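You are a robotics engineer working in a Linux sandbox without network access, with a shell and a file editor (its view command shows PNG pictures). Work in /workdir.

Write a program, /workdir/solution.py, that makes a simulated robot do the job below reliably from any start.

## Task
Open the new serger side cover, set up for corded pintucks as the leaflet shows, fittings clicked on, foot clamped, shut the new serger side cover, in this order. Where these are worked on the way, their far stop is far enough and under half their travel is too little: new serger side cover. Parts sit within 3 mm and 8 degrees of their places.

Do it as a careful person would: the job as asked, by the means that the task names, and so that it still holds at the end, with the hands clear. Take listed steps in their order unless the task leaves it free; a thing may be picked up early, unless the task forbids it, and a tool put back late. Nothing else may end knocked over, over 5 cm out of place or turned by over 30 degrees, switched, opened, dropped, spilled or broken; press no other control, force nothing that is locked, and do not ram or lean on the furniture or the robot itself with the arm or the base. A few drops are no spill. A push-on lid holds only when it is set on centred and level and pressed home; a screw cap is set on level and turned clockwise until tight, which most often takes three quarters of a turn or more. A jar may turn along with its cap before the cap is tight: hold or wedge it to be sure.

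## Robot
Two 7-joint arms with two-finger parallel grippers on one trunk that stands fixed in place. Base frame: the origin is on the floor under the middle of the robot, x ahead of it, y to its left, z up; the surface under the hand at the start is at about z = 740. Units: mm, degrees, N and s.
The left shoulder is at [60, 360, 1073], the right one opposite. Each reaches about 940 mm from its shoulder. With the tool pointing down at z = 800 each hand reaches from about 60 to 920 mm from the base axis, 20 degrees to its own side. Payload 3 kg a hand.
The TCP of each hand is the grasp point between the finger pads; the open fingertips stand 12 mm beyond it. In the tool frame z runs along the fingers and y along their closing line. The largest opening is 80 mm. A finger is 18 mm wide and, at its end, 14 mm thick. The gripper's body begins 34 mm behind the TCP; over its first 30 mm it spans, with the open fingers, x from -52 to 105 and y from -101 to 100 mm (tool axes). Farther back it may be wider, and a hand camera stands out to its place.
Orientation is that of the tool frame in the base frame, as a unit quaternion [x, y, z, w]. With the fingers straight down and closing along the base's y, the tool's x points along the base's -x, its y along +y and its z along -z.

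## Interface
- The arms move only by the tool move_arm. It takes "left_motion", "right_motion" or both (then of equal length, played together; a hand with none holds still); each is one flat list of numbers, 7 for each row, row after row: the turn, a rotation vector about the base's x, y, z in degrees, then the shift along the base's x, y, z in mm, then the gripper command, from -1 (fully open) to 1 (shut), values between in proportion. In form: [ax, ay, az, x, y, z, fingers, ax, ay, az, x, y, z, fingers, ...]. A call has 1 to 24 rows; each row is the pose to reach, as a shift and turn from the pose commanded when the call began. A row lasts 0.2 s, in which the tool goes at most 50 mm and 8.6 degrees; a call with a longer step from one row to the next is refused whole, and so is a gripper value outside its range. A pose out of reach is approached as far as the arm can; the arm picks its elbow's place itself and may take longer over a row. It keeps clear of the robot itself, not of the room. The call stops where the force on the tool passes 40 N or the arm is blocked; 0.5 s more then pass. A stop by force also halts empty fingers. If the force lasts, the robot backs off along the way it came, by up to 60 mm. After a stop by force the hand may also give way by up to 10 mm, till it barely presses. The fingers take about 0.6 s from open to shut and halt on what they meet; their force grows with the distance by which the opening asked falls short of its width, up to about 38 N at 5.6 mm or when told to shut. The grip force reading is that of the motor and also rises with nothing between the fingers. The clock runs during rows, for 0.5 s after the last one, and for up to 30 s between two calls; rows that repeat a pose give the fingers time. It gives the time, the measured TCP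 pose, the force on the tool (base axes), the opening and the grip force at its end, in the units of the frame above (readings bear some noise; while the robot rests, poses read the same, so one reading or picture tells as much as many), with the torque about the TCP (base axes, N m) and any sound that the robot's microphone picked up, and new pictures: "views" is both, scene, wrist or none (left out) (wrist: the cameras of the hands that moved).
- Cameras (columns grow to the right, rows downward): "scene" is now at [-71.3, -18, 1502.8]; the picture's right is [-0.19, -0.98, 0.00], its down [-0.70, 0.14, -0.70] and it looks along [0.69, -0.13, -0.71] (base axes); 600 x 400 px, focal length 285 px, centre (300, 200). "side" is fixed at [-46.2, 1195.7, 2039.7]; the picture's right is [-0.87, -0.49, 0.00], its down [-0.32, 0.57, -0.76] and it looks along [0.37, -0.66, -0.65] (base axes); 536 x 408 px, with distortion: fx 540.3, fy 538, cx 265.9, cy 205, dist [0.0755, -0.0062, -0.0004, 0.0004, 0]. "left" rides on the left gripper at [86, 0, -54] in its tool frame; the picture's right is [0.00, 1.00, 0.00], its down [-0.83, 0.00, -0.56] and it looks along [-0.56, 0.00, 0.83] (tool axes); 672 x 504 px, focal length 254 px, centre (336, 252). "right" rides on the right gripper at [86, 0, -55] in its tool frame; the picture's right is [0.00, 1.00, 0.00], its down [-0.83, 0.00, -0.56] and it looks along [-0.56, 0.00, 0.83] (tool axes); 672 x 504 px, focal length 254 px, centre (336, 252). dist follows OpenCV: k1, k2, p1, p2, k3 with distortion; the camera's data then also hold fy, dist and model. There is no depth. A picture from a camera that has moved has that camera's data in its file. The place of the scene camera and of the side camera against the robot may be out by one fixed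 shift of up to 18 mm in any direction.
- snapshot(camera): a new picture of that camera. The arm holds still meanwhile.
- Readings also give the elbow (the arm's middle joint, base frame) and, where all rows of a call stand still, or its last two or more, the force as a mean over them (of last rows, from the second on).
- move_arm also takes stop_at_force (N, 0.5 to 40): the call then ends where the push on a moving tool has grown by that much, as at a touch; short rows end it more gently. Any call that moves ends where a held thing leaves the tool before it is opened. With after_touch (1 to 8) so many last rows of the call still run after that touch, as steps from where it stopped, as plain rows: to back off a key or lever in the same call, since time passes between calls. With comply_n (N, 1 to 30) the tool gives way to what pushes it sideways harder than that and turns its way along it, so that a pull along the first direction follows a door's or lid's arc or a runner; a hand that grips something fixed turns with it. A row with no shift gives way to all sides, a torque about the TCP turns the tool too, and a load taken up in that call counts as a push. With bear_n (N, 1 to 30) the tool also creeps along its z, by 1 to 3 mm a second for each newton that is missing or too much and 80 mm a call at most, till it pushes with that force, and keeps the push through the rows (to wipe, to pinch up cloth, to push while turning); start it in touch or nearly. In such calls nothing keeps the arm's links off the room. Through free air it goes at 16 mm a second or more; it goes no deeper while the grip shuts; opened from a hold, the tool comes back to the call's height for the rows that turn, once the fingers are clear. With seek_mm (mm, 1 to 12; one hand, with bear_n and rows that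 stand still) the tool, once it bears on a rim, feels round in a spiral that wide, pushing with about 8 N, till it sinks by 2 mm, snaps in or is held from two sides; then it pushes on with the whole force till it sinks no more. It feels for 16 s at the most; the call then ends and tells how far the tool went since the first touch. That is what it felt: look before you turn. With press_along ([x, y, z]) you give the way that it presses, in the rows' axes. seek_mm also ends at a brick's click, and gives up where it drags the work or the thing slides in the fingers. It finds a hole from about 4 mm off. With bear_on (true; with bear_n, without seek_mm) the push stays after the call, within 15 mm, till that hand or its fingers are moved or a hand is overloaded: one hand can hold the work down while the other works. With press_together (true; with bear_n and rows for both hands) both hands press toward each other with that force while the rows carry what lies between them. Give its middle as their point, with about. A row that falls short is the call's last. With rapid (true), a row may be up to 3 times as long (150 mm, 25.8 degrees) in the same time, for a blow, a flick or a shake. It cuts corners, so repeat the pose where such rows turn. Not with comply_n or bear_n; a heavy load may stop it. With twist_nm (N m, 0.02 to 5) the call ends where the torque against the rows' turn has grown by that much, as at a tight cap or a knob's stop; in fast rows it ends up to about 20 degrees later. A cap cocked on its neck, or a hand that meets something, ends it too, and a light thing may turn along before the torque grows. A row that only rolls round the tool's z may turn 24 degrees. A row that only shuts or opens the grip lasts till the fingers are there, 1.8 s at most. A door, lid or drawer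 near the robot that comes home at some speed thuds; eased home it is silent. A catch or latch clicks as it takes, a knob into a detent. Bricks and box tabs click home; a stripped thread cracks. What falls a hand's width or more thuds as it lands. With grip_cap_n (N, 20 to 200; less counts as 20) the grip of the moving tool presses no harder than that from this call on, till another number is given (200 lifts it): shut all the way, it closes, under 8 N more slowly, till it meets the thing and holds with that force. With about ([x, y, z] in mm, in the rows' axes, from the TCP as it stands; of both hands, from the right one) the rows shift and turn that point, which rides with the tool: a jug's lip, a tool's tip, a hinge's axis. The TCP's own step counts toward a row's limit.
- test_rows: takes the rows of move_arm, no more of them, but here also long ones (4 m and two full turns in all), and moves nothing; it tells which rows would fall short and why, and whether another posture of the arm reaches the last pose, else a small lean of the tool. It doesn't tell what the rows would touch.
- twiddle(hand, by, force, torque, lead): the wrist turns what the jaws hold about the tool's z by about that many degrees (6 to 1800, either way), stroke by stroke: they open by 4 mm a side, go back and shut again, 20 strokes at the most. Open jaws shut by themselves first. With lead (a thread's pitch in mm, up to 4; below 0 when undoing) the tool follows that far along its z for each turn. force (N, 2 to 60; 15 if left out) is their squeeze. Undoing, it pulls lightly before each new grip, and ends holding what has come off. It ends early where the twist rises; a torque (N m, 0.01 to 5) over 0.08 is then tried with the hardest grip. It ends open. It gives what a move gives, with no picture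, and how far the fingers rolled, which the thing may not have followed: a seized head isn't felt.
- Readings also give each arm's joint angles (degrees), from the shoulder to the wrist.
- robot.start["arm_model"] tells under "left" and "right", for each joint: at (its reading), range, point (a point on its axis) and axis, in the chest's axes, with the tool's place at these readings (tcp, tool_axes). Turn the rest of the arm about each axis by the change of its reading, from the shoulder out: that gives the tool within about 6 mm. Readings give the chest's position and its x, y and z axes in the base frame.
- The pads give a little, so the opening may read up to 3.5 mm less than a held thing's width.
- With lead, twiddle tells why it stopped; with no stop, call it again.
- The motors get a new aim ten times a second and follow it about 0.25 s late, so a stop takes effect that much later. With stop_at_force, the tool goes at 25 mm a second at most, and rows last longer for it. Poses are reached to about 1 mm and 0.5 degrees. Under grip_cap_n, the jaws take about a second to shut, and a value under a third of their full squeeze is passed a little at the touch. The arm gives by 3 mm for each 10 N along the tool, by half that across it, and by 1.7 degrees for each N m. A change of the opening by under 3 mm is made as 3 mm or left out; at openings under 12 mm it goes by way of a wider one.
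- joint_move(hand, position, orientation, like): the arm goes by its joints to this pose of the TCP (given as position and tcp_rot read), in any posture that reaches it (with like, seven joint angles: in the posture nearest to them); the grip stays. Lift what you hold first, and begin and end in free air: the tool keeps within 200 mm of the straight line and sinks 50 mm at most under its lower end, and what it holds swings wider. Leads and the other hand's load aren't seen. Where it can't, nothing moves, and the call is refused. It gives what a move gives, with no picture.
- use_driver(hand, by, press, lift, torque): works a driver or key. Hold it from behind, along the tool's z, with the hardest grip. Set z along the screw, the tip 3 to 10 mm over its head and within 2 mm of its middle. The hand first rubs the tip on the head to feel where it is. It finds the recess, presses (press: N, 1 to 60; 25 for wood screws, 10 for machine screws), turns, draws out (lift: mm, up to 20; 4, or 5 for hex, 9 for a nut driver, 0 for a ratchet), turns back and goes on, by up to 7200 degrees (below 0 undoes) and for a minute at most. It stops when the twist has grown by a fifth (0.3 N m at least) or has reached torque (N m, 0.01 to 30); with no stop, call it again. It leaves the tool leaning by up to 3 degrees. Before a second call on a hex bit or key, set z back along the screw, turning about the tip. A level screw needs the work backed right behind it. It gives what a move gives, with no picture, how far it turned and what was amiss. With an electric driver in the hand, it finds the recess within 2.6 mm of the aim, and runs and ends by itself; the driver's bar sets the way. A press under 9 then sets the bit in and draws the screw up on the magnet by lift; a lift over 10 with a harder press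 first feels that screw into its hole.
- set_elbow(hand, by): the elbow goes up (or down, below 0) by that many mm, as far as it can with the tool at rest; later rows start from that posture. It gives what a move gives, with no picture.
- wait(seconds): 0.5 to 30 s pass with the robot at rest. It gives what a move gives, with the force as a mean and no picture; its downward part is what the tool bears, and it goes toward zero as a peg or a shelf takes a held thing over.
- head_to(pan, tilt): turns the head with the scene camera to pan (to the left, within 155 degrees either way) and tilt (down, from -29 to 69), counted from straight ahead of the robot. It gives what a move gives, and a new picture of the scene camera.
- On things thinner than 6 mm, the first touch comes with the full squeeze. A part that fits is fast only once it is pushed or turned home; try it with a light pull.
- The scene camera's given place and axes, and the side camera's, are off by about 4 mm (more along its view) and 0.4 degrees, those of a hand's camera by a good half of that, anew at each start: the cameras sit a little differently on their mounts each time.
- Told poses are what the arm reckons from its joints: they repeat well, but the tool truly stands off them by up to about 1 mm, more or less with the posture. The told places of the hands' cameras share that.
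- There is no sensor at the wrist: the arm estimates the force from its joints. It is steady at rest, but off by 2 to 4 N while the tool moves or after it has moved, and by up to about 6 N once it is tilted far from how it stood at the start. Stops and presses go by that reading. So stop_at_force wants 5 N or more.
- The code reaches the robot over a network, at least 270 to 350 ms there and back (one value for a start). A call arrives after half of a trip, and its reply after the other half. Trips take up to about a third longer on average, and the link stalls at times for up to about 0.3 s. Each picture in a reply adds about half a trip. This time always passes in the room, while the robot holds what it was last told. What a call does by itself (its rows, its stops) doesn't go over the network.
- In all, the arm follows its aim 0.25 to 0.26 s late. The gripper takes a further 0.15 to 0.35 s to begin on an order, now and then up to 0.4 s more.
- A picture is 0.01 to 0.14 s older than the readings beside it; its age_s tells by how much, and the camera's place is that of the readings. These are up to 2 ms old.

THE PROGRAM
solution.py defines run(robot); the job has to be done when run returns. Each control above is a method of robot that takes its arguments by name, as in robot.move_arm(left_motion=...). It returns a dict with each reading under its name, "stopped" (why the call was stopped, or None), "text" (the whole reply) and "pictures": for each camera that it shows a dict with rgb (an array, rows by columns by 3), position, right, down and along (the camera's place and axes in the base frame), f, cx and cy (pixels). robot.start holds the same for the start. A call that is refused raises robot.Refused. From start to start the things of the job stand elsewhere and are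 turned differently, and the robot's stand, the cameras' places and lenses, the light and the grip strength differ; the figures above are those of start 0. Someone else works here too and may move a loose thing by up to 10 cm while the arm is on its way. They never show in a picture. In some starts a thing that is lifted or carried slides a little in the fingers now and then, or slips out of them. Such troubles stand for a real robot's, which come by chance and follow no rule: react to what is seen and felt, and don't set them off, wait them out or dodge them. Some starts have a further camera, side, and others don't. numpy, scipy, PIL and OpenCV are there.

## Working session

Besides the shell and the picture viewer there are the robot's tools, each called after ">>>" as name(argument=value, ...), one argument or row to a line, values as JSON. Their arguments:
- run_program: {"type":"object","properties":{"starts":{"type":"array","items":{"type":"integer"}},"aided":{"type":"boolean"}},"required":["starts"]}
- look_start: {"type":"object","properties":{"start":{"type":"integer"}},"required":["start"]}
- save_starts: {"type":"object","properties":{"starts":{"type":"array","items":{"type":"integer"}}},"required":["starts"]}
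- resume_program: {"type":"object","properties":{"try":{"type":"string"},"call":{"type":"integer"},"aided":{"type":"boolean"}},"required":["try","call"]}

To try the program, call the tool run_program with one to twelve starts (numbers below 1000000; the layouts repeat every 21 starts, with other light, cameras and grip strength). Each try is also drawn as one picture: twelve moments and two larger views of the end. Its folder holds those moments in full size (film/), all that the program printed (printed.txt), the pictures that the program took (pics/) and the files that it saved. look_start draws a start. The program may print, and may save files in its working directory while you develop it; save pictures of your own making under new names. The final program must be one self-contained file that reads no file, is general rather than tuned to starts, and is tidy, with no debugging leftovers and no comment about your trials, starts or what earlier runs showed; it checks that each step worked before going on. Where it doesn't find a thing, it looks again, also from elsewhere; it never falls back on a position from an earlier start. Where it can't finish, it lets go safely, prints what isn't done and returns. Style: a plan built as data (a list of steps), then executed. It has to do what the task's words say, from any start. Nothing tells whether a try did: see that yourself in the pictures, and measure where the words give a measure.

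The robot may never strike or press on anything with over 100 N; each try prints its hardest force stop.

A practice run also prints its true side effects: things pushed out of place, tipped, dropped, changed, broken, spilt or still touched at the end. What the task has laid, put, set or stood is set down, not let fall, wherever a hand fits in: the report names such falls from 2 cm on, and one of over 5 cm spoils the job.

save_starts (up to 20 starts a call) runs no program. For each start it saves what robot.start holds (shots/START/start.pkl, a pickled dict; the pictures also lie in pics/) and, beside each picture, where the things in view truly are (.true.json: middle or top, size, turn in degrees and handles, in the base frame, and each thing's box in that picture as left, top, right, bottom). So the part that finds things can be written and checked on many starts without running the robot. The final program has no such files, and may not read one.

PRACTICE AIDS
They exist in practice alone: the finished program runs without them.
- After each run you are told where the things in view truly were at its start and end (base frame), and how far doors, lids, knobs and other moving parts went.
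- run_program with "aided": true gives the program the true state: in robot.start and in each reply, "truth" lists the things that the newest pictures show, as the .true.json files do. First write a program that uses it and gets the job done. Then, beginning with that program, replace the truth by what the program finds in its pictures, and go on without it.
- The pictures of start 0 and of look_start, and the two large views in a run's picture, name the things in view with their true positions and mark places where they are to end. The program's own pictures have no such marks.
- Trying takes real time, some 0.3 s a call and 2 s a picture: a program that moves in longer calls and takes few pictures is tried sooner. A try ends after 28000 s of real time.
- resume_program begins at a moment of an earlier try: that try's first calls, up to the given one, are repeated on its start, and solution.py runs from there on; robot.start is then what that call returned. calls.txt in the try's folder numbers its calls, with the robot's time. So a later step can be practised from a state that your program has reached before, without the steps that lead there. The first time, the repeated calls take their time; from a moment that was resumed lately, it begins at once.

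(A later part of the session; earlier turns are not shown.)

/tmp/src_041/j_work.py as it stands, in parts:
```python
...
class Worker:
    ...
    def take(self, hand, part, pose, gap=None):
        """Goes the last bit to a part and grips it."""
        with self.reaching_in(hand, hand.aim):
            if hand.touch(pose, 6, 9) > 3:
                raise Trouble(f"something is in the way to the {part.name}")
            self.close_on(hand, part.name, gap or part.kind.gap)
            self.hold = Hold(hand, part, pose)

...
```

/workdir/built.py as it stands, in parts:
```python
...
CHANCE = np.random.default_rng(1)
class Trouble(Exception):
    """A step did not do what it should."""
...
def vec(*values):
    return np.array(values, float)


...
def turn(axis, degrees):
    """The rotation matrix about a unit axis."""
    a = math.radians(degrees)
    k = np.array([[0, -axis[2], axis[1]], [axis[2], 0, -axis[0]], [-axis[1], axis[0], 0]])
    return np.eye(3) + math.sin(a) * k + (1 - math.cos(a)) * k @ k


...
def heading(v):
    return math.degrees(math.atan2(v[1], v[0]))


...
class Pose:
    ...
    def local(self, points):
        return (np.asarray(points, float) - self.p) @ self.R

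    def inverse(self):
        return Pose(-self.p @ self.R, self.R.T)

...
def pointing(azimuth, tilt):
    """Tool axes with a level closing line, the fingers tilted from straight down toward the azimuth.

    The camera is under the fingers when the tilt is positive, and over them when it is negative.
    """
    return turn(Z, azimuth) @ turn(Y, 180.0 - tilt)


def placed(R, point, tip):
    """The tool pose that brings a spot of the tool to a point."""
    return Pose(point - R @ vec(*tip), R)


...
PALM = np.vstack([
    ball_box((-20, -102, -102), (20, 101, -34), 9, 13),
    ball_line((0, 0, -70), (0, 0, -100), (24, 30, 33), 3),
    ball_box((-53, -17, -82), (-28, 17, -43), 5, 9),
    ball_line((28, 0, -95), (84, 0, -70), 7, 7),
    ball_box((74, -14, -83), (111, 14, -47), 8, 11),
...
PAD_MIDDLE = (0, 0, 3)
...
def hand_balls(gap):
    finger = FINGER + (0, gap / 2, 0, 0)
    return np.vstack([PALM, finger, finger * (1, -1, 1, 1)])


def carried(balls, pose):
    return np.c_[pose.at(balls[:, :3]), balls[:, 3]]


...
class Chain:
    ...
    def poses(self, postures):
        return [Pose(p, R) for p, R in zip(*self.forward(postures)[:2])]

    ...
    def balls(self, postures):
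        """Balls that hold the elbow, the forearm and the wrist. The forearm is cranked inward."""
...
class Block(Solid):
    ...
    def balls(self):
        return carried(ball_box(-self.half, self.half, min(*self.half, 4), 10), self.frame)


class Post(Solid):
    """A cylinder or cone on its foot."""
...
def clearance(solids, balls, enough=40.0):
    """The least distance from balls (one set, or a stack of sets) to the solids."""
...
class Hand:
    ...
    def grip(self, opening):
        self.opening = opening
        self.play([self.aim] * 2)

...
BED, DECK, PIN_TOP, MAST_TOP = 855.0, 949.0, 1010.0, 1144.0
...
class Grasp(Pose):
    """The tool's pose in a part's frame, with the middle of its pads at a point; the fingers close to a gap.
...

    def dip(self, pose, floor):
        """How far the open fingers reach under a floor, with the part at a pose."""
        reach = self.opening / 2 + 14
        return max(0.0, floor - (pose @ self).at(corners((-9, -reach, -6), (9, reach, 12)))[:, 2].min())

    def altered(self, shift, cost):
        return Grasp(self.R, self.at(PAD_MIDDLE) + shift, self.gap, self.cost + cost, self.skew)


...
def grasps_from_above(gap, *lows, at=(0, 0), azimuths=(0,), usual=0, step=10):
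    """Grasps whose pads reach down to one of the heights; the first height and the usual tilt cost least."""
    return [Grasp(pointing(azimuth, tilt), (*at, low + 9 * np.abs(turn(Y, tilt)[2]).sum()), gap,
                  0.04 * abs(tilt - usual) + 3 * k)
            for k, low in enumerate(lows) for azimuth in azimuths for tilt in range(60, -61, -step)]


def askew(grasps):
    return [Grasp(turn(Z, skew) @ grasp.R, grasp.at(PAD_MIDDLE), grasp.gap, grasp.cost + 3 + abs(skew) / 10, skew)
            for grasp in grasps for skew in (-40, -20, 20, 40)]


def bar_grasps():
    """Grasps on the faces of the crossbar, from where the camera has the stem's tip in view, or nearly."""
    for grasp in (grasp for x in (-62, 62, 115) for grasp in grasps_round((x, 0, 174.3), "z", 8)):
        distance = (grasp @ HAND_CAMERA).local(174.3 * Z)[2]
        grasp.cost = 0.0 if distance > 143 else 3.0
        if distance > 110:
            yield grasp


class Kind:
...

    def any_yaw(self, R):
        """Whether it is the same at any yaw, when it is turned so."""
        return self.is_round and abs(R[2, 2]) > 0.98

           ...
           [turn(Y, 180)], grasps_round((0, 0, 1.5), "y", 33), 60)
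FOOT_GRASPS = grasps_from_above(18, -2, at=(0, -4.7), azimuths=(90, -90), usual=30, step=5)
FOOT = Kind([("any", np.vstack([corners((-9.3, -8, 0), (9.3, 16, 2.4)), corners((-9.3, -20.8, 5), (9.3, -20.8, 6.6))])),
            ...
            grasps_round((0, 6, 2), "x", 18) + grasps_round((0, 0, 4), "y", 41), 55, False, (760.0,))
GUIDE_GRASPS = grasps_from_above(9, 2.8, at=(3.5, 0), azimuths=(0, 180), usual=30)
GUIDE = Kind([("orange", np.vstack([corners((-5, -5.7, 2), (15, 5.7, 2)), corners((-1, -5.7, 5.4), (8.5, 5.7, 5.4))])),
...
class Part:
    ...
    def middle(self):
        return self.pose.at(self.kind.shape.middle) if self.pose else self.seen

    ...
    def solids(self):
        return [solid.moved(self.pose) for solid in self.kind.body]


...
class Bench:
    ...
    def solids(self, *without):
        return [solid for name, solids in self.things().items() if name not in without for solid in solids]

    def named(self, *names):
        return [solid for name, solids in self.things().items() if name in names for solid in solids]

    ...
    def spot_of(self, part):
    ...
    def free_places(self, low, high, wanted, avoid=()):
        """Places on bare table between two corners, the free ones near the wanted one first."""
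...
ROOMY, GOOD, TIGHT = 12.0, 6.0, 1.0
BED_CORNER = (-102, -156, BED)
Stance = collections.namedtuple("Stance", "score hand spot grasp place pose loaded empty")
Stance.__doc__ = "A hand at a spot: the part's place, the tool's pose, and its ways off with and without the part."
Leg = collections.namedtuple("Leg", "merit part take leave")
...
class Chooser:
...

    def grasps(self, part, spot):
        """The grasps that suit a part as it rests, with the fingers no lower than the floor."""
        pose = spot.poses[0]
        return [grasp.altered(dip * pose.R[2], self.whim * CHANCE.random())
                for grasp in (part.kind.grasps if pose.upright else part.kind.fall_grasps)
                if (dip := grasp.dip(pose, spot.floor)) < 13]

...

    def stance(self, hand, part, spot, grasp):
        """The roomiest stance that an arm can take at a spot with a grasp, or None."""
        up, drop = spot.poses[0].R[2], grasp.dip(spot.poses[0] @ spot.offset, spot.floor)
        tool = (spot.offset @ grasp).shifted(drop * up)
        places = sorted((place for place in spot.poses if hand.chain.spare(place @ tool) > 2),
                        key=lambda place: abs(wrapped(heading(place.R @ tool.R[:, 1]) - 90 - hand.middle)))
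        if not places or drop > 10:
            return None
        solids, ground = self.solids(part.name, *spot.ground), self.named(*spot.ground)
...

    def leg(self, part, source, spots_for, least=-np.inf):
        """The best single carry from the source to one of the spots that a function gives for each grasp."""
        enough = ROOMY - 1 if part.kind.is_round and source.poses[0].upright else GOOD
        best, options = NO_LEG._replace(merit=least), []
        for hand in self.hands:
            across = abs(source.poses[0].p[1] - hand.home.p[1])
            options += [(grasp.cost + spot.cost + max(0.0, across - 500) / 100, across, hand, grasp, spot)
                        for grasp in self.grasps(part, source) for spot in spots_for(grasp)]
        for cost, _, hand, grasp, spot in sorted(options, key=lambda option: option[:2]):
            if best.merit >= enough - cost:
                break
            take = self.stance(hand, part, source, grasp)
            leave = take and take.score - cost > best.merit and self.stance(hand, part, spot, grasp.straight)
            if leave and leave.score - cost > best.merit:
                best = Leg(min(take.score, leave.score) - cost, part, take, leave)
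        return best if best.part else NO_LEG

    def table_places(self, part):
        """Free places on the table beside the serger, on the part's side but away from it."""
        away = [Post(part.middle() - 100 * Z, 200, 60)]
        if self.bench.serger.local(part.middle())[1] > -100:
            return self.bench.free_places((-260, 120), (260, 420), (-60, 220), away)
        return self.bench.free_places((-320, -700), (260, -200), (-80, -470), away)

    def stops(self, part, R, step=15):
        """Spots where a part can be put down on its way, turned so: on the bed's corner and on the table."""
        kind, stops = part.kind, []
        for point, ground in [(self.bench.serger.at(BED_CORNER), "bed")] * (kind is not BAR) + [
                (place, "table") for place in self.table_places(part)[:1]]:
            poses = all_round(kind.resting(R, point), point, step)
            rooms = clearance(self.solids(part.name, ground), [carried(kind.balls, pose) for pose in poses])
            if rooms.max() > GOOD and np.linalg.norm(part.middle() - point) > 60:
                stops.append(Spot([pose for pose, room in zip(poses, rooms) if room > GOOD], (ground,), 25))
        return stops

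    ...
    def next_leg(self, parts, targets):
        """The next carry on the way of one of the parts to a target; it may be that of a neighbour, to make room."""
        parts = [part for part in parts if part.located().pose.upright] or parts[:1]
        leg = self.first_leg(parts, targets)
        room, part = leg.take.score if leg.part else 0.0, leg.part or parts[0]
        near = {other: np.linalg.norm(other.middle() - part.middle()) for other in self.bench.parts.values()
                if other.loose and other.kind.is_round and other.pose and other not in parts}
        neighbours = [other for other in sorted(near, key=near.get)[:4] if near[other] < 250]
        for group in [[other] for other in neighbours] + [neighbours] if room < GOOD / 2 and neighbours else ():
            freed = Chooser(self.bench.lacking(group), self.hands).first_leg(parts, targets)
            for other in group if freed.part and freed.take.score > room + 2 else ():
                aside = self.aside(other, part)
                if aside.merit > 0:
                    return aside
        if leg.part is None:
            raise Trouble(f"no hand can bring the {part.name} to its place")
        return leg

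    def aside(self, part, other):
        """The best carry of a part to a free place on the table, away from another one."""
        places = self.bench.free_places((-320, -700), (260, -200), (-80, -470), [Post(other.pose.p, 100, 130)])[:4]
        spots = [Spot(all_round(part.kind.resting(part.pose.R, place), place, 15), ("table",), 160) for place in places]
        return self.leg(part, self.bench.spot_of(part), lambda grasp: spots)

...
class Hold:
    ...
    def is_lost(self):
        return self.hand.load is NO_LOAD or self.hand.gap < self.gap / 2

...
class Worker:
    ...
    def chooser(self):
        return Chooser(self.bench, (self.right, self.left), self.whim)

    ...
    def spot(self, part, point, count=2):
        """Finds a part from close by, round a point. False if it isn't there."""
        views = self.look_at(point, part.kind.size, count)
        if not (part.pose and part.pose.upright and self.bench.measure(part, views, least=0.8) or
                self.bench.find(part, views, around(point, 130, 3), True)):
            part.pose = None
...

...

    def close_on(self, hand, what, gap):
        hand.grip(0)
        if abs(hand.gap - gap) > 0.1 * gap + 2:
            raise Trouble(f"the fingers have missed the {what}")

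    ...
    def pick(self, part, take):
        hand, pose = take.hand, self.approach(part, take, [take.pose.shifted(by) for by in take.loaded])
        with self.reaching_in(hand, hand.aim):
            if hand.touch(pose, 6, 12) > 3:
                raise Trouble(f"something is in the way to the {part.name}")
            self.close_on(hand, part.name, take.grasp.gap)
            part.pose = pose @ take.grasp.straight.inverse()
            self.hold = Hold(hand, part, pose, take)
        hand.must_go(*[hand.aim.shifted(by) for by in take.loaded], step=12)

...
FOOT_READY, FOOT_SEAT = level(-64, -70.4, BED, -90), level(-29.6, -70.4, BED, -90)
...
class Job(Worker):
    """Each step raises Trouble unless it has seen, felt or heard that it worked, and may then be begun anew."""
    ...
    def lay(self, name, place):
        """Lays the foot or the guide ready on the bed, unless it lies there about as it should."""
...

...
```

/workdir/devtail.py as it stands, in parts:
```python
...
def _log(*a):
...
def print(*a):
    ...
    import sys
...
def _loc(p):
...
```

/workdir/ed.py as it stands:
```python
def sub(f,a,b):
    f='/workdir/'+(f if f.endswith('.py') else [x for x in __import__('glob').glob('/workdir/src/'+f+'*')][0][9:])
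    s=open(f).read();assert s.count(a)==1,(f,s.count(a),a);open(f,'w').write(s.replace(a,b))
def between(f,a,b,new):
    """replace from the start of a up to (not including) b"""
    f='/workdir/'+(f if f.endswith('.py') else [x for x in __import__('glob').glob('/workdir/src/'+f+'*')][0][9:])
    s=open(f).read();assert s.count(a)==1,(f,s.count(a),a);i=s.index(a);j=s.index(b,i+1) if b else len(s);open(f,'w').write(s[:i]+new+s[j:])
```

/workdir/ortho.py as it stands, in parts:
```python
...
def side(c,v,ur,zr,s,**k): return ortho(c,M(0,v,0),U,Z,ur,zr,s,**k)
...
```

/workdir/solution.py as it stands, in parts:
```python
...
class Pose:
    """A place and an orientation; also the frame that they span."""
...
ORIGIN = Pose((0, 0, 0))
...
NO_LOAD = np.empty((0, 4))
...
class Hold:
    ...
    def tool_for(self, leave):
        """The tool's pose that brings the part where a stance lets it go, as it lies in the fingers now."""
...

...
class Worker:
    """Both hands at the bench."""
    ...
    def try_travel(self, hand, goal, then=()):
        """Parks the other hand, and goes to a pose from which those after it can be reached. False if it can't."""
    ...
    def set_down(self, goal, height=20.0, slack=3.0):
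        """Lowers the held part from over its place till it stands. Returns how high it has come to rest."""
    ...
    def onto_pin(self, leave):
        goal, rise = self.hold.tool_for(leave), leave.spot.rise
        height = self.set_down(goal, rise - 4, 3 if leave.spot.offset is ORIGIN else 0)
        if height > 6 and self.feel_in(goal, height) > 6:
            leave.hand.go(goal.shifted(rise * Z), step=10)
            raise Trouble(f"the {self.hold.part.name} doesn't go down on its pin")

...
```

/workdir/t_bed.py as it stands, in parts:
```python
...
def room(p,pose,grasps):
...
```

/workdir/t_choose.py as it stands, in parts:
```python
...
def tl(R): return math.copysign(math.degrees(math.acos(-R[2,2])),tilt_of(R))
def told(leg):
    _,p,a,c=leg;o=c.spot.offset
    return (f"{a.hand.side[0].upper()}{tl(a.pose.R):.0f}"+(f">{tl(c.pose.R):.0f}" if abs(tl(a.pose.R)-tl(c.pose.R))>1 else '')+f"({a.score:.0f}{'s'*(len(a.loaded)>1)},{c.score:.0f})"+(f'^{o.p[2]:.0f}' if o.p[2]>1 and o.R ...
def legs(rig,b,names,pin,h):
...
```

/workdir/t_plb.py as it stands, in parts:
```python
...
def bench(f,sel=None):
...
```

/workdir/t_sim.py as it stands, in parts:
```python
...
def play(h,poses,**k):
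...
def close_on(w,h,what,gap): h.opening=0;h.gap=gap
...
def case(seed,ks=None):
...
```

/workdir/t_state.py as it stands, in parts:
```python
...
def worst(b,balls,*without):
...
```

View /workdir/runs/052_start126/film.png

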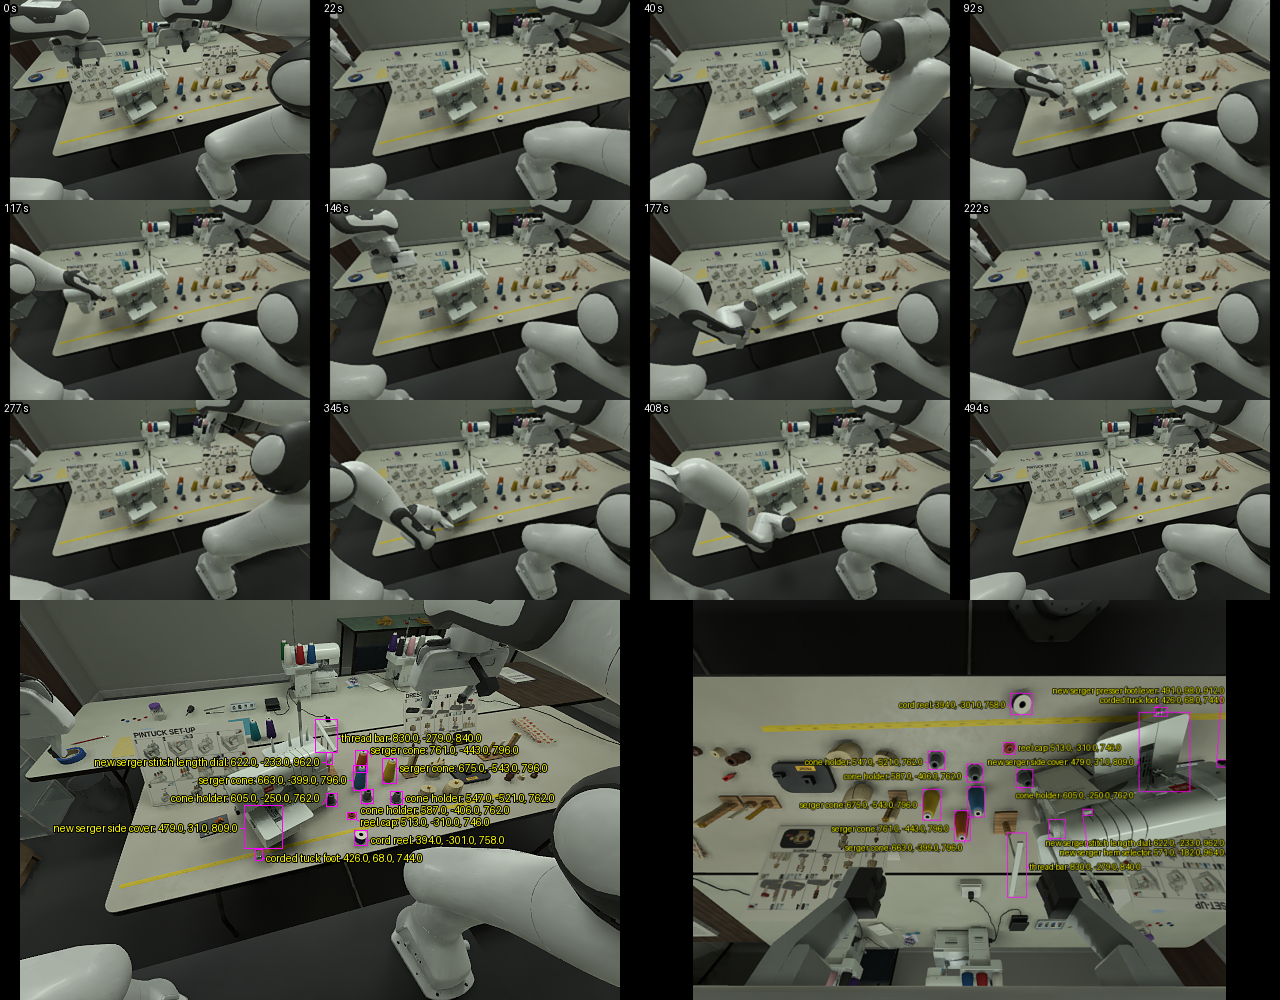

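```bash
cd /workdir; export OMP_NUM_THREADS=1; cat t_sim.py; grep "find foot\|candidates" runs/052_start126/log.txt | head -5 | cut -c1-200
```

```text
"""kinematic Monte Carlo of fallen parts: t_sim.py seed0 seed1 [names]"""
from t_choose import *
import built
LOG=[]
def play(h,poses,**k):
    for P in sweep([h.aim,*poses],25,8)[1:]:
        r=h.chain.follow([P],h.joints)
        if not len(r): h.rig.halt='out of reach';h.aim=h.pose;LOG.append('REACH');return False
        h.joints=r[0,0];h.pose=h.aim=P
    h.rig.halt=None
    if h.opening>0: h.gap=h.opening
    return True
def hop(h,s): h.joints=s.posture;h.pose=h.aim=s.pose;return True
def close_on(w,h,what,gap): h.opening=0;h.gap=gap
def touch(h,goal,*a): h.go(goal);return 0.0
Hand.play,Hand.hop,Hand.look,Hand.touch,Hand.press=play,hop,lambda h:None,touch,lambda h:True
Worker.close_on=close_on;Worker.review=lambda w,v:v;Bench.measure=lambda *a,**k:True;Hold.check=lambda h:None
Worker.inspect=lambda w,p:None;Worker.search=lambda w:None
Worker.set_down=lambda w,goal,*a:(w.hold.hand.go(goal),0.0)[1]
_nl=Chooser.next_leg
def nl(c,parts,T):
    leg=_nl(c,parts,T);LOG.append(('ASIDE' if leg.part not in parts else '')+told(leg)+('' if leg.leave.spot in T else '@'+leg.leave.spot.ground[0][0]+'u'*(not leg.leave.place.upright)));return leg
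Chooser.next_leg=nl
def job_at(s,k,b=None):
    j=Job(Fake(s));b=j.bench=bench_of(s);j.parts=b.parts;j.first_views=[1]
    for h in (j.left,j.right): h.pose=h.aim=h.home;h.joints=h.rest
    for i,(names,pin,h) in enumerate(JOBS[:k]):
        p=b.parts[names[i-2] if names==H else names[0]];p.pose=targets(b,names,pin,h)[0].poses[0];p.loose=i<2
    if k>=2:
        b.cover=55
        for n,q in (('foot',FOOT_SEAT),('guide',GUIDE_SEAT)): b.parts[n].pose=b.serger@q;b.parts[n].loose=False
    return j
def fall(j,k,rng):
    b=j.bench;names,pin,h=JOBS[k];p=b.parts[names[k-2] if names==H else names[0]];kind=p.kind
    a,c=p.middle(),targets(b,names,pin,h)[0].poses[0].p;solids=b.solids(p.name,'table')
    R=np.eye(3) if rng.random()<0.4 and kind is not BAR else kind.falls[rng.integers(len(kind.falls)) if rng.random()<0.5 else 0]
    aim=a+(c-a)*np.clip(rng.uniform(-0.2,1),0,1)
    for t in range(500):
        q=(aim+rng.normal(0,55+t/3,3))*(1,1,0);z=b.floor_at(q+1200*Z)
        if z>TABLE and (rng.random()<0.6 or b.floor_at(q+1200*Z+(15,15,0))!=z or b.floor_at(q+1200*Z-(15,15,0))!=z or kind is BAR): continue
        pose=kind.resting(turn(Z,rng.uniform(0,360))@R,q+z*Z)
        if q[0]>b.serger.p[0]-150 and clearance(solids,carried(kind.balls,pose.shifted(1.5*Z)))>0.5: break
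    p.pose=pose;return p
def action(j,k):
    names,pin,h=JOBS[k]
    if pin is not None: return (Job.mount,names,pin,h,names==('cap',))
    return (Job.lay,names[0],h) if h is not None else (Job.turn_bar,)
def case(seed,ks=None):
    rng=np.random.default_rng(seed);s=int(rng.integers(21));k=int(rng.choice(ks or range(11)));j=job_at(s,k);p=fall(j,k,rng)
    if JOBS[k][0]==H:
        for n in H:
            if n!=p.name: j.parts[n].loose=False
    return j,s,k,p
if __name__=='__main__':
    built.TRIES=3;built.print=lambda t:t.startswith('trouble') and LOG.append('{'+t.split(': ')[-1][:34]+'}')
    ks=[int(x) for x in sys.argv[2].split(',')] if sys.argv[2:] and sys.argv[2]!='-' else None
    for seed in eval(sys.argv[1]):
        j,s,k,p=case(seed,ks);LOG.clear();t=time.time();F=j.bench.serger
        head=f"{seed} s{s} {p.name} {np.round(F.local(p.middle())).astype(int).tolist()} L{math.degrees(math.acos(p.pose.R[2,2])):.0f}"
        ok=built.carry_out(j,'',*action(j,k))
        print('ok  ' if ok else 'FAIL',head,' '.join(x for i,x in enumerate(LOG) if x not in LOG[:i] or x[0]!='{'),f'{time.time()-t:.0f}s',flush=True)
[30 t54]   find foot True [131.6, 143.9, 760.0] yaw -101.5 lean 0 2.5s
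[113 t256]   candidates foot 11 ['[-87.3, 29.0, 740.0] yaw -107.8 lean 0', '[-41.9, -77.4, 864.3] yaw 15.8 lean 90', '[-44.2, -48.5, 864.3] yaw -177.9 lean 90'] 15s
```

```bash
cd /workdir; export OMP_NUM_THREADS=1; (timeout 560 python t_sim.py 'range(0,30)' 0,1 > /tmp/sim_a.txt 2>&1 & timeout 560 python t_sim.py 'range(30,60)' 0,1 > /tmp/sim_b.txt 2>&1; wait); cat /tmp/sim_a.txt /tmp/sim_b.txt | grep -c ^ok;  cat /tmp/sim_a.txt /tmp/sim_b.txt | grep -v ^ok | cut -c1-170
```

```text
38
FAIL 1 s9 guide [119, 71, 745] L96 L-44@bu {no hand can bring the guide to its} 111s
FAIL 5 s14 guide [94, 62, 745] L143 {no hand can bring the guide to its} 0s
FAIL 8 s15 foot [31, -107, 864] L90 {no hand can bring the foot to its } 1s
FAIL 14 s3 guide [-41, -39, 863] L0 {no hand can bring the guide to its} 1s
FAIL 16 s11 guide [0, 14, 745] L96 {no hand can bring the guide to its} 0s
FAIL 18 s18 foot [9, -52, 864] L90 {no hand can bring the foot to its } 0s
FAIL 21 s6 guide [-5, 54, 745] L143 {no hand can bring the guide to its} 0s
FAIL 23 s0 guide [-108, 56, 745] L96 L-47@bu {no hand can bring the guide to its} 89s
FAIL 29 s19 foot [79, 192, 745] L180 L10(3s,12)@bu {no hand can bring the foot to its } 109s
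FAIL 30 s2 foot [64, -44, 864] L90 {no hand can bring the foot to its } 0s
FAIL 31 s11 guide [-43, 24, 748] L0 {no hand can bring the guide to its} 1s
FAIL 35 s2 foot [29, -86, 860] L180 {no hand can bring the foot to its } 1s
FAIL 36 s8 foot [-28, 25, 743] L0 L30(1s,6) {the left hand finds no way} L30(1s,6) L30(1s,6) 2s
FAIL 37 s3 guide [53, 98, 745] L96 L-44@bu {no hand can bring the guide to its} 88s
FAIL 38 s5 foot [41, 30, 743] L0 {no hand can bring the foot to its } 1s
FAIL 39 s20 guide [-14, 12, 750] L122 {no hand can bring the guide to its} 0s
FAIL 41 s13 guide [-147, -77, 750] L122 {no hand can bring the guide to its} 0s
FAIL 42 s1 guide [-62, -39, 860] L143 {no hand can bring the guide to its} 1s
FAIL 47 s2 guide [-159, -134, 745] L143 {no hand can bring the guide to its} 1s
FAIL 50 s16 guide [-148, -123, 745] L143 {no hand can bring the guide to its} 1s
FAIL 56 s7 guide [-58, -107, 863] L0 {no hand can bring the guide to its} 3s
FAIL 58 s10 foot [-18, 34, 749] L90 {no hand can bring the foot to its } 0s
```

```bash
cd /workdir; export OMP_NUM_THREADS=1; cp -r src /tmp/src_053a; grep -n "straight\|skew" src/*.py | grep -v "askew\b.*bar\|bar_askew" | cut -c1-170
```

```text
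src/a_math.py:125:    """Tool axes with a level closing line, the fingers tilted from straight down toward the azimuth.
src/a_math.py:152:    """Poses along the straight way from a to b, without a."""
src/d_hand.py:101:        """Goes straight from pose to pose, pausing for a row at each or only at the last."""
src/d_hand.py:156:        """Rows of steps from a pose up into free air, straight or first aside; the roomiest first."""
src/d_hand.py:235:        straight = self.steps_along(solids, poses, self.joints, wanted - 1)
src/d_hand.py:236:        onward = len(straight) == len(poses) and self.postures_for(solids, [goal, *then], straight[-1].posture)
src/d_hand.py:238:            return straight
src/d_hand.py:247:        return straight if onward else None
src/f_fit.py:12:    """How a thing looks: convex pieces (colour, corners), the upper ones last, and straight edges.
src/g_parts.py:55:    A grasp with a skew about the part's z becomes a straight one, as the closing fingers turn the part.
src/g_parts.py:58:    def __init__(self, R, point, gap, cost=0.0, skew=0):
src/g_parts.py:60:        self.gap, self.cost, self.skew, self.opening = gap, cost, skew, max(gap + 12, 26) + 0.6 * abs(skew)
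src/g_parts.py:61:        self.straight = Grasp(turn(Z, -skew) @ R, point, gap) if skew else self
src/g_parts.py:69:        return Grasp(self.R, self.at(PAD_MIDDLE) + shift, self.gap, self.cost + cost, self.skew)
src/g_parts.py:93:def askew(grasps):
src/g_parts.py:94:    return [Grasp(turn(Z, skew) @ grasp.R, grasp.at(PAD_MIDDLE), grasp.gap, grasp.cost + 3 + abs(skew) / 10, skew)
src/g_parts.py:95:            for grasp in grasps for skew in (-40, -20, 20, 40)]
src/g_parts.py:161:            FOOT_GRASPS + askew(FOOT_GRASPS[::2]),
src/g_parts.py:169:             GUIDE_GRASPS + askew(GUIDE_GRASPS),
src/i_stance.py:30:        """Rows of shifts that free a part, the plainest first: straight up, or first aside along the table."""
src/i_stance.py:102:            leave = take and take.score - cost > best.merit and self.stance(hand, part, spot, grasp.straight)
src/j_work.py:42:        return leave.pose @ leave.grasp.straight.inverse() @ self.pose.inverse()
src/j_work.py:243:            part.pose = pose @ take.grasp.straight.inverse()
src/k_job.py:242:            raise Trouble("the thread bar has snapped in askew")
```

```bash
cd /workdir; export OMP_NUM_THREADS=1; cat > e_tmp.py <<'E'
from ed import *
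between('g_','''    A grasp with a skew about''','    def dip(','''    With slack, they may close by that much further, as they turn the part.
    """

    def __init__(self, R, point, gap, cost=0.0, slack=0.0):
        super().__init__(placed(R, vec(*point), PAD_MIDDLE).p, R)
        self.gap, self.cost, self.slack, self.opening = gap, cost, slack, max(gap + 12, 26)

''')
sub('g_','self.cost + cost, self.skew)','self.cost + cost, self.slack)')
between('g_','def askew(','def bar_grasps','')
between('g_','FOOT_GRASPS = ','FOOT = ','')
sub('g_','FOOT_GRASPS + askew(FOOT_GRASPS[::2]),','grasps_from_above(18, -2, at=(0, -4.7), azimuths=(90, -90), usual=30, step=5),')
between('g_','GUIDE_GRASPS = ','GUIDE = ','')
sub('g_','GUIDE_GRASPS + askew(GUIDE_GRASPS),','grasps_from_above(9, 2.8, at=(3.5, 0), azimuths=(0, 180), usual=30),')
sub('g_','''    def any_yaw(self, R):''','''    def pinches(self, R):
        """Rough grasps round its middle from any side, when it is turned so."""
        for azimuth, tilt in itertools.product(range(0, 360, 15), range(-75, 76, 15)):
            tool = R.T @ pointing(azimuth, tilt)
            width = 2 * (np.abs((self.balls[:, :3] - self.shape.middle) @ tool[:, 1]) + self.balls[:, 3]).max()
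            if width < 66:
                yield Grasp(tool, self.shape.middle, width, abs(tilt) / 40 + width / 20, 0.6 * width)

    def any_yaw(self, R):''')
sub('i_','''    def grasps(self, part, spot):
        """The grasps that suit a part as it rests, with the fingers no lower than the floor."""
        pose = spot.poses[0]
        return [grasp.altered(dip * pose.R[2], self.whim * CHANCE.random())
                for grasp in (part.kind.grasps if pose.upright else part.kind.fall_grasps)
''','''    def grasps(self, part, spot, rough):
        """The grasps that suit a part as it rests, with the fingers no lower than the floor."""
        pose, kind = spot.poses[0], part.kind
        return [grasp.altered(dip * pose.R[2], self.whim * CHANCE.random())
                for grasp in (kind.pinches(pose.R) if rough else kind.grasps if pose.upright else kind.fall_grasps)
''')
sub('i_','def leg(self, part, source, spots_for, least=-np.inf):','def leg(self, part, source, spots_for, least=-np.inf, rough=False):')
sub('i_','self.grasps(part, source) for','self.grasps(part, source, rough) for')
sub('i_','spot, grasp.straight)','spot, grasp)')
sub('i_','''        if leg.part is None:
            raise Trouble(f"no hand''','''        if room < 2 * TIGHT:
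            stops = self.stops(part, part.pose.R)
            clear = self.leg(part, self.bench.spot_of(part), lambda grasp: stops, rough=True)
            leg = clear if clear.part and clear.take.score > room else leg
        if leg.part is None:
            raise Trouble(f"no hand''')
sub('i_','''it may be that of a neighbour, to make room."""''','''it may only make room, or pull it clear."""''')
sub('j_','leave.grasp.straight.inverse()','leave.grasp.inverse()')
sub('j_','''            self.close_on(hand, part.name, take.grasp.gap)
            part.pose = pose @ take.grasp.straight.inverse()
''','''            self.close_on(hand, part.name, take.grasp.gap, take.grasp.slack)
''')
sub('j_','''    def close_on(self, hand, what, gap):
        hand.grip(0)
        if abs(hand.gap - gap) > 0.1 * gap + 2:''','''    def close_on(self, hand, what, gap, slack=0.0):
        hand.grip(0)
        if not 0.9 * gap - 2 - slack < hand.gap < 1.1 * gap + 2:''')
sub('j_','self.hand.gap < self.gap / 2','self.hand.gap < min(self.gap / 2, 7)')
sub('t_sim.py','def close_on(w,h,what,gap):','def close_on(w,h,what,gap,*a):')
sub('t_choose.py','''    return (f"{a.hand.side[0].upper()}''','''    return ("~"*(a.grasp.slack>0)+f"{a.hand.side[0].upper()}''')
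E
python e_tmp.py; python -c "import dev"; (timeout 560 python t_sim.py '[1,5,8,14,16,18,21,30,31,35,36]' 0,1 > /tmp/sim_a.txt 2>&1 & timeout 560 python t_sim.py '[29,38,39,41,42,47,50,56,58]' 0,1 > /tmp/sim_b.txt 2>&1; wait); cat /tmp/sim_a.txt /tmp/sim_b.txt | cut -c1-190
```

```text
FAIL 1 s9 guide [119, 71, 745] L96 L-44@bu {can't multiply sequence by non-int} 125s
FAIL 5 s14 guide [94, 62, 745] L143 {can't multiply sequence by non-int} 1s
FAIL 8 s15 foot [31, -107, 864] L90 {no hand can bring the foot to its } 2s
FAIL 14 s3 guide [-41, -39, 863] L0 {no hand can bring the guide to its} 2s
FAIL 16 s11 guide [0, 14, 745] L96 {no hand can bring the guide to its} 2s
FAIL 18 s18 foot [9, -52, 864] L90 {no hand can bring the foot to its } 2s
FAIL 21 s6 guide [-5, 54, 745] L143 {can't multiply sequence by non-int} 3s
FAIL 30 s2 foot [64, -44, 864] L90 {no hand can bring the foot to its } 2s
FAIL 31 s11 guide [-43, 24, 748] L0 {no hand can bring the guide to its} 2s
FAIL 35 s2 foot [29, -86, 860] L180 {no hand can bring the foot to its } 2s
FAIL 36 s8 foot [-28, 25, 743] L0 L30(1s,6) {the left hand finds no way} L30(1s,6) L30(1s,6) 3s
FAIL 29 s19 foot [79, 192, 745] L180 L10(3s,12)@bu {can't multiply sequence by non-int} 110s
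FAIL 38 s5 foot [41, 30, 743] L0 {can't multiply sequence by non-int} 2s
FAIL 39 s20 guide [-14, 12, 750] L122 {no hand can bring the guide to its} 2s
FAIL 41 s13 guide [-147, -77, 750] L122 {no hand can bring the guide to its} 2s
FAIL 42 s1 guide [-62, -39, 860] L143 {no hand can bring the guide to its} 2s
FAIL 47 s2 guide [-159, -134, 745] L143 {can't multiply sequence by non-int} 3s
FAIL 50 s16 guide [-148, -123, 745] L143 {no hand can bring the guide to its} 3s
FAIL 56 s7 guide [-58, -107, 863] L0 {no hand can bring the guide to its} 2s
FAIL 58 s10 foot [-18, 34, 749] L90 {can't multiply sequence by non-int} 3s
```

```bash
cd /workdir; export OMP_NUM_THREADS=1; cat > t_tmp.py <<'E'
from t_sim import *
import traceback
j,s,k,p=case(38,[0,1])
try: Job.lay(j,'foot',FOOT_READY)
except Exception: traceback.print_exc()
for seed in (31,16,41,56,42,36):
    j,s,k,p=case(seed,[0,1]);c=j.chooser();sp=j.bench.spot_of(p);solids=j.bench.solids(p.name,*sp.ground);ground=j.bench.named(*sp.ground)
    R=[]
    for g in c.grasps(p,sp,True):
        pose=p.pose@g;B=carried(hand_balls(g.opening),pose)
        R.append((round(float(min(clearance(solids,B),2*clearance(ground,B[:len(PALM)]))),1),round(heading(pose.R[:,1])-110),tl(pose.R),round(g.opening),[ (st and round(st.score,1)) for st in (c.stance(h,p,sp,g) for h in (j.left,j.right))],worst(j.bench,B,p.name,*sp.ground)[0]))
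    print(seed,np.round(j.bench.serger.local(p.middle())),len(R),[st.ground for st in c.stops(p,p.pose.R)]);print(*sorted(R,key=lambda r:-r[0])[:4],sep='\n')
E
python t_tmp.py 2>&1 | cut -c1-170
```

```text
Traceback (most recent call last):
  File "/workdir/t_tmp.py", line 4, in <module>
    try: Job.lay(j,'foot',FOOT_READY)
         ~~~~~~~^^^^^^^^^^^^^^^^^^^^^
  File "/workdir/built.py", line 2190, in lay
    self.bring([part], [Spot([place], ("bed", "cover top"), 12)])
    ~~~~~~~~~~^^^^^^^^^^^^^^^^^^^^^^^^^^^^^^^^^^^^^^^^^^^^^^^^^^^
  File "/workdir/built.py", line 2085, in bring
    _, part, take, leave = self.chooser().next_leg(parts, targets)
                           ~~~~~~~~~~~~~~~~~~~~~~~^^^^^^^^^^^^^^^^
  File "/workdir/t_sim.py", line 22, in nl
    leg=_nl(c,parts,T);LOG.append(('ASIDE' if leg.part not in parts else '')+told(leg)+('' if leg.leave.spot in T else '@'+leg.leave.spot.ground[0][0]+'u'*(not leg.leave.
                                                                             ~~~~^^^^^
  File "/workdir/t_choose.py", line 21, in told
    return ("~"*(a.grasp.slack>0)+f"{a.hand.side[0].upper()}{tl(a.pose.R):.0f}"+(f">{tl(c.pose.R):.0f}" if abs(tl(a.pose.R)-tl(c.pose.R))>1 else '')+f"({a.score:.0f}{'s'*
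            ~~~^^~~~~~~~~~~~~~~~~
TypeError: can't multiply sequence by non-int of type 'numpy.bool'
31 [-43.  24. 748.] 264 [('bed',), ('table',)]
(-0.5, -95, 29.99999999999998, 42, [None, None], (-0.5, 'cover wall'))
(-1.3, -80, 29.99999999999998, 43, [None, None], (-1.3, 'cover wall'))
(-3.9, -275, -44.999999999999986, 42, [None, None], (-3.9, 'cover top'))
(-4.2, -260, -44.999999999999986, 43, [None, None], (-4.2, 'cover top'))
16 [ -0.  14. 745.] 264 [('bed',), ('table',)]
(-9.5, -80, 29.999999999999993, 45, [None, None], (-9.5, 'cover wall'))
(-9.9, -95, 29.999999999999993, 42, [None, None], (-9.9, 'cover wall'))
(-10.3, -275, -30.000000000000004, 42, [None, None], (-10.3, 'cover top'))
(-10.3, -260, -30.000000000000018, 45, [None, None], (-10.3, 'cover top'))
41 [-147.  -77.  750.] 264 [('bed',), ('table',)]
(-5.0, -5, 29.99999999999998, 41, [None, None], (-5.0, 'bed'))
(-5.8, 10, 29.999999999999993, 40, [None, None], (-5.8, 'bed'))
(-7.1, -20, 29.999999999999993, 41, [None, None], (-7.1, 'bed'))
(-8.3, -215, -45.0, 38, [None, None], (-8.3, 'bed'))
56 [ -58. -107.  863.] 264 [('bed',), ('table',)]
(-4.3, -20, 60.00000000000002, 42, [None, None], (-4.3, 'foot'))
(-5.3, -20, 45.00000000000001, 42, [None, None], (-5.3, 'foot'))
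(-5.4, -5, 29.99999999999998, 43, [None, None], (-5.4, 'foot'))
(-5.4, -5, 60.00000000000002, 43, [None, None], (-5.4, 'foot'))
42 [-62. -39. 860.] 264 [('bed',), ('table',)]
(-3.3, 25, 45.000000000000014, 27, [None, None], (-3.3, 'foot'))
(-4.3, 25, 60.00000000000002, 27, [None, None], (-4.3, 'foot'))
(-4.8, 25, 29.999999999999993, 27, [None, None], (-4.8, 'take-up'))
(-5.1, -35, 75.00000000000001, 45, [None, None], (-5.1, 'foot'))
36 [-28.  25. 743.] 264 [('bed',), ('table',)]
(1.3, -95, 29.99999999999998, 32, [None, None], (1.3, 'cover wall'))
(0.4, -80, 29.99999999999998, 40, [None, None], (0.4, 'cover wall'))
(-3.4, 70, -44.999999999999986, 38, [None, None], (-3.4, 'cover top'))
(-3.4, -275, -44.999999999999986, 32, [None, None], (-3.4, 'cover top'))
```

```bash
cd /workdir; export OMP_NUM_THREADS=1; cat > e_tmp.py <<'E'
from ed import *
between('g_','''        """Rough grasps round''','    def any_yaw','''        """Rough grasps from any side, when it is turned so: round its middle, or just short of that."""
        for azimuth, tilt, short in itertools.product(range(0, 360, 15), range(-70, 71, 10), (0, 6)):
            tool, ahead = R.T @ pointing(azimuth, tilt), np.sign(tilt) * turn(Z, azimuth)[:, 0] @ R
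            width = 2 * (np.abs((self.balls[:, :3] - self.shape.middle) @ tool[:, 1]) + self.balls[:, 3]).max()
            if width < 66:
                yield Grasp(tool, self.shape.middle - short * ahead, width, (short + width / 10) / 2, 0.6 * width)

''')
sub('t_choose.py','"~"*(a.grasp.slack>0)','"~"*int(a.grasp.slack>0)')
E
python e_tmp.py; python -c "import dev"; (timeout 560 python t_sim.py '[5,14,16,18,21,31,36,1]' 0,1 > /tmp/sim_a.txt 2>&1 & timeout 560 python t_sim.py '[38,39,41,42,47,50,56,58,29]' 0,1 > /tmp/sim_b.txt 2>&1; wait); cat /tmp/sim_a.txt /tmp/sim_b.txt | cut -c1-190
```

```text
ok   5 s14 guide [94, 62, 745] L143 ~L20(10,12)@bu ~L-50(12,6)@tu R-43>90(12,10)L10@b R20(12,9)@t R30(11,11) 19s
FAIL 14 s3 guide [-41, -39, 863] L0 {no hand can bring the guide to its} 5s
FAIL 16 s11 guide [0, 14, 745] L96 {no hand can bring the guide to its} 5s
FAIL 18 s18 foot [9, -52, 864] L90 {no hand can bring the foot to its } 5s
ok   21 s6 guide [-5, 54, 745] L143 ~L30(5s,12)@bu R73>-50(11,6)L20@t R30(12,11) 8s
ok   31 s11 guide [-43, 24, 748] L0 ~L30(5s,12)@b R-50(10,12) 6s
ok   36 s8 foot [-28, 25, 743] L0 ~L30(3s,12)@b R-55(2,6) 10s
ok   1 s9 guide [119, 71, 745] L96 L-44@bu ~L-50(12,6)@tu R-16>80(12,8)@b L60(3,12) 52s
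ok   38 s5 foot [41, 30, 743] L0 ~L30(5,12)@b ~R-50(11,6)@t R30(5,6) 9s
FAIL 39 s20 guide [-14, 12, 750] L122 {no hand can bring the guide to its} 4s
FAIL 41 s13 guide [-147, -77, 750] L122 {no hand can bring the guide to its} 4s
FAIL 42 s1 guide [-62, -39, 860] L143 {no hand can bring the guide to its} 5s
ok   47 s2 guide [-159, -134, 745] L143 ~R-50(6,12)@bu ~R-50(12,6)@tu R-43>90(12,11)L10@b R30@t R30(12,11) 62s
ok   50 s16 guide [-148, -123, 745] L143 ~R-50(2,12)@bu R73>-50(12,6)L20@t R30(12,10) 12s
FAIL 56 s7 guide [-58, -107, 863] L0 {no hand can bring the guide to its} 5s
ok   58 s10 foot [-18, 34, 749] L90 ~L30(4s,12)@bu R60>-30(7,9)@t R20(11,12)@b R30(12,6) 23s
ok   29 s19 foot [79, 192, 745] L180 L10(3s,12)@bu ~R20(11,12)@tu R-50>80(6,11)L50@b R-35(6,10)@t R30(5,6) 62s
```

```bash
cd /workdir; export OMP_NUM_THREADS=1; cat > e_tmp.py <<'E'
from ed import *
between('i_','    def table_places(','    def stops(','''    def table_places(self, part):
        """A free place on the table beside the serger, away from a part: on its side, or on both if it is on top."""
        away, (_, v, z) = [Post(part.middle() - 100 * Z, 200, 60)], self.bench.serger.local(part.middle())
        sides = [LEFT_SIDE, RIGHT_SIDE][::1 if v > -100 else -1][:1 + (z > BED)]
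        return [self.bench.free_places(*side, away)[0] for side in sides]

''')
sub('i_','for place in self.table_places(part)[:1]]','for place in self.table_places(part)]')
sub('i_','self.bench.free_places((-320, -700), (260, -200), (-80, -470), [Post(other','self.bench.free_places(*RIGHT_SIDE, [Post(other')
sub('i_','BED_CORNER = (-102, -156, BED)\n','''BED_CORNER = (-102, -156, BED)
LEFT_SIDE, RIGHT_SIDE = [(-260, 120), (260, 420), (-60, 220)], [(-320, -700), (260, -200), (-80, -470)]
''')
sub('i_','stops = self.stops(part, part.pose.R)\n','stops = self.stops(part, part.pose.R)[::-1]\n')
E
python e_tmp.py; python -c "import dev"; python t_lint.py; grep -n "min(rise - 4" src/j_work.py; cat exp/drop2.py exp/dA.py
```

```text
unused []
j_ 261 126 height = self.set_down(goal, min(rise - 4, leave.hand.pose.p
261:        height = self.set_down(goal, min(rise - 4, leave.hand.pose.p[2] - goal.p[2]), 3 if leave.spot.offset is ORIGIN else 0)

# ---- experiment: let parts go on their way, to practise the recovery
import random as _rnd
_tr=Hand.take_route;_done=set();_rng=[]
def _t(h,solids,route):
    j=_S['job']
    if not _rng and j.bench.serger: _rng.append(_rnd.Random(int(j.bench.serger.p[0]*100)))
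    if j.hold and j.hold.hand is h and j.hold.part.name in _WANT and j.hold.part.name not in _done and len(route)>6:
        rng=_rng[0];_done.add(j.hold.part.name);k=rng.randrange(1,int(len(route)*_UPTO))
        if k>1: _tr(h,solids,route[:k])
        if rng.random()<_TIP and j.hold.part.kind is not BAR:
            for a in rng.sample([-55,55,-45,45],4):
                P=sweep([h.aim,Pose(h.aim.p,turn(h.aim.R[:,1],a)@h.aim.R)])
                if len(h.steps_along(solids,P,h.joints,8))==len(P): h.go(*P[1:],pause=False);break
        _log('DROPPED',j.hold.part.name,_loc(h.pose.p));h.grip(70);h.play([h.aim]*4);h.grip(0);h.load=NO_LOAD
        raise Trouble('let go')
    return _tr(h,solids,route)
Hand.take_route=_t
_co2=carry_out
def carry_out(job,title,action,*a):
    if not _co2(job,title,action,*a):
        print('FAILED',title)
        with contextlib.suppress(Trouble): job.free_hands()
        if action is not Job.mount: return False
        p=next(job.parts[n] for n in a[0] if job.parts[n].loose and (n in _done or len(a[0])==1))
        p.loose=False;p.pose=p.pose or level(2000,0,0)
    return True
TRIES=5
_WANT={'holder 1','holder 3','yellow cone','blue cone','reel','cap','bar'};_UPTO,_TIP=0.6,0.8
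PLAN=[PLAN[0]]+PLAN[8:19]
```

```bash
cd /workdir; export OMP_NUM_THREADS=1; cat > e_tmp.py <<'E'
from ed import *
sub('j_','''        goal, rise = self.hold.tool_for(leave), leave.spot.rise
        height = self.set_down(goal, min(rise - 4, leave.hand.pose.p[2] - goal.p[2]), 3 if leave.spot.offset is ORIGIN else 0)
''','''        goal, rise, slack = self.hold.tool_for(leave), leave.spot.rise, 3 * (leave.spot.offset is ORIGIN)
        height = self.set_down(goal, min(rise - 4, leave.hand.pose.p[2] - goal.p[2]), slack)
''')
E
python e_tmp.py; python -c "import dev"; python t_lint.py
cat > exp/near.py <<'E'

# ---- experiment: let the foot and the guide go beside the cover, to practise the recovery
import random as _rnd
_put=Worker.put;_done=set()
def _pt(j,leave,*a):
    h,p=leave.hand,j.hold.part
    if p.name in('foot','guide') and p.name not in _done:
        _done.add(p.name);rng=_rnd.Random(int(j.bench.serger.p[0]*100)+len(_done))
        for _ in range(40):
            P=j.bench.serger@Pose((rng.uniform(-100,-40),rng.uniform(35,55),rng.uniform(840,880)),pointing(rng.uniform(-140,20),30))
            if j.try_travel(h,P): break
        _log('DROPPED',p.name,_loc(h.pose.p));h.grip(50);h.play([h.aim]*4);h.grip(0);h.load=NO_LOAD
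        raise Trouble('let go')
    return _put(j,leave,*a)
Worker.put=_pt
PLAN=PLAN[:8]+PLAN[-2:]
E
cat src/*.py devtail.py exp/near.py > solution.py; nohup sh -c "python t_sim.py 'range(0,100)' 2,3,4,5,6,7,8,9 > /tmp/sim_round.txt 2>&1" >/dev/null 2>&1 &
```

```text
unused []
```

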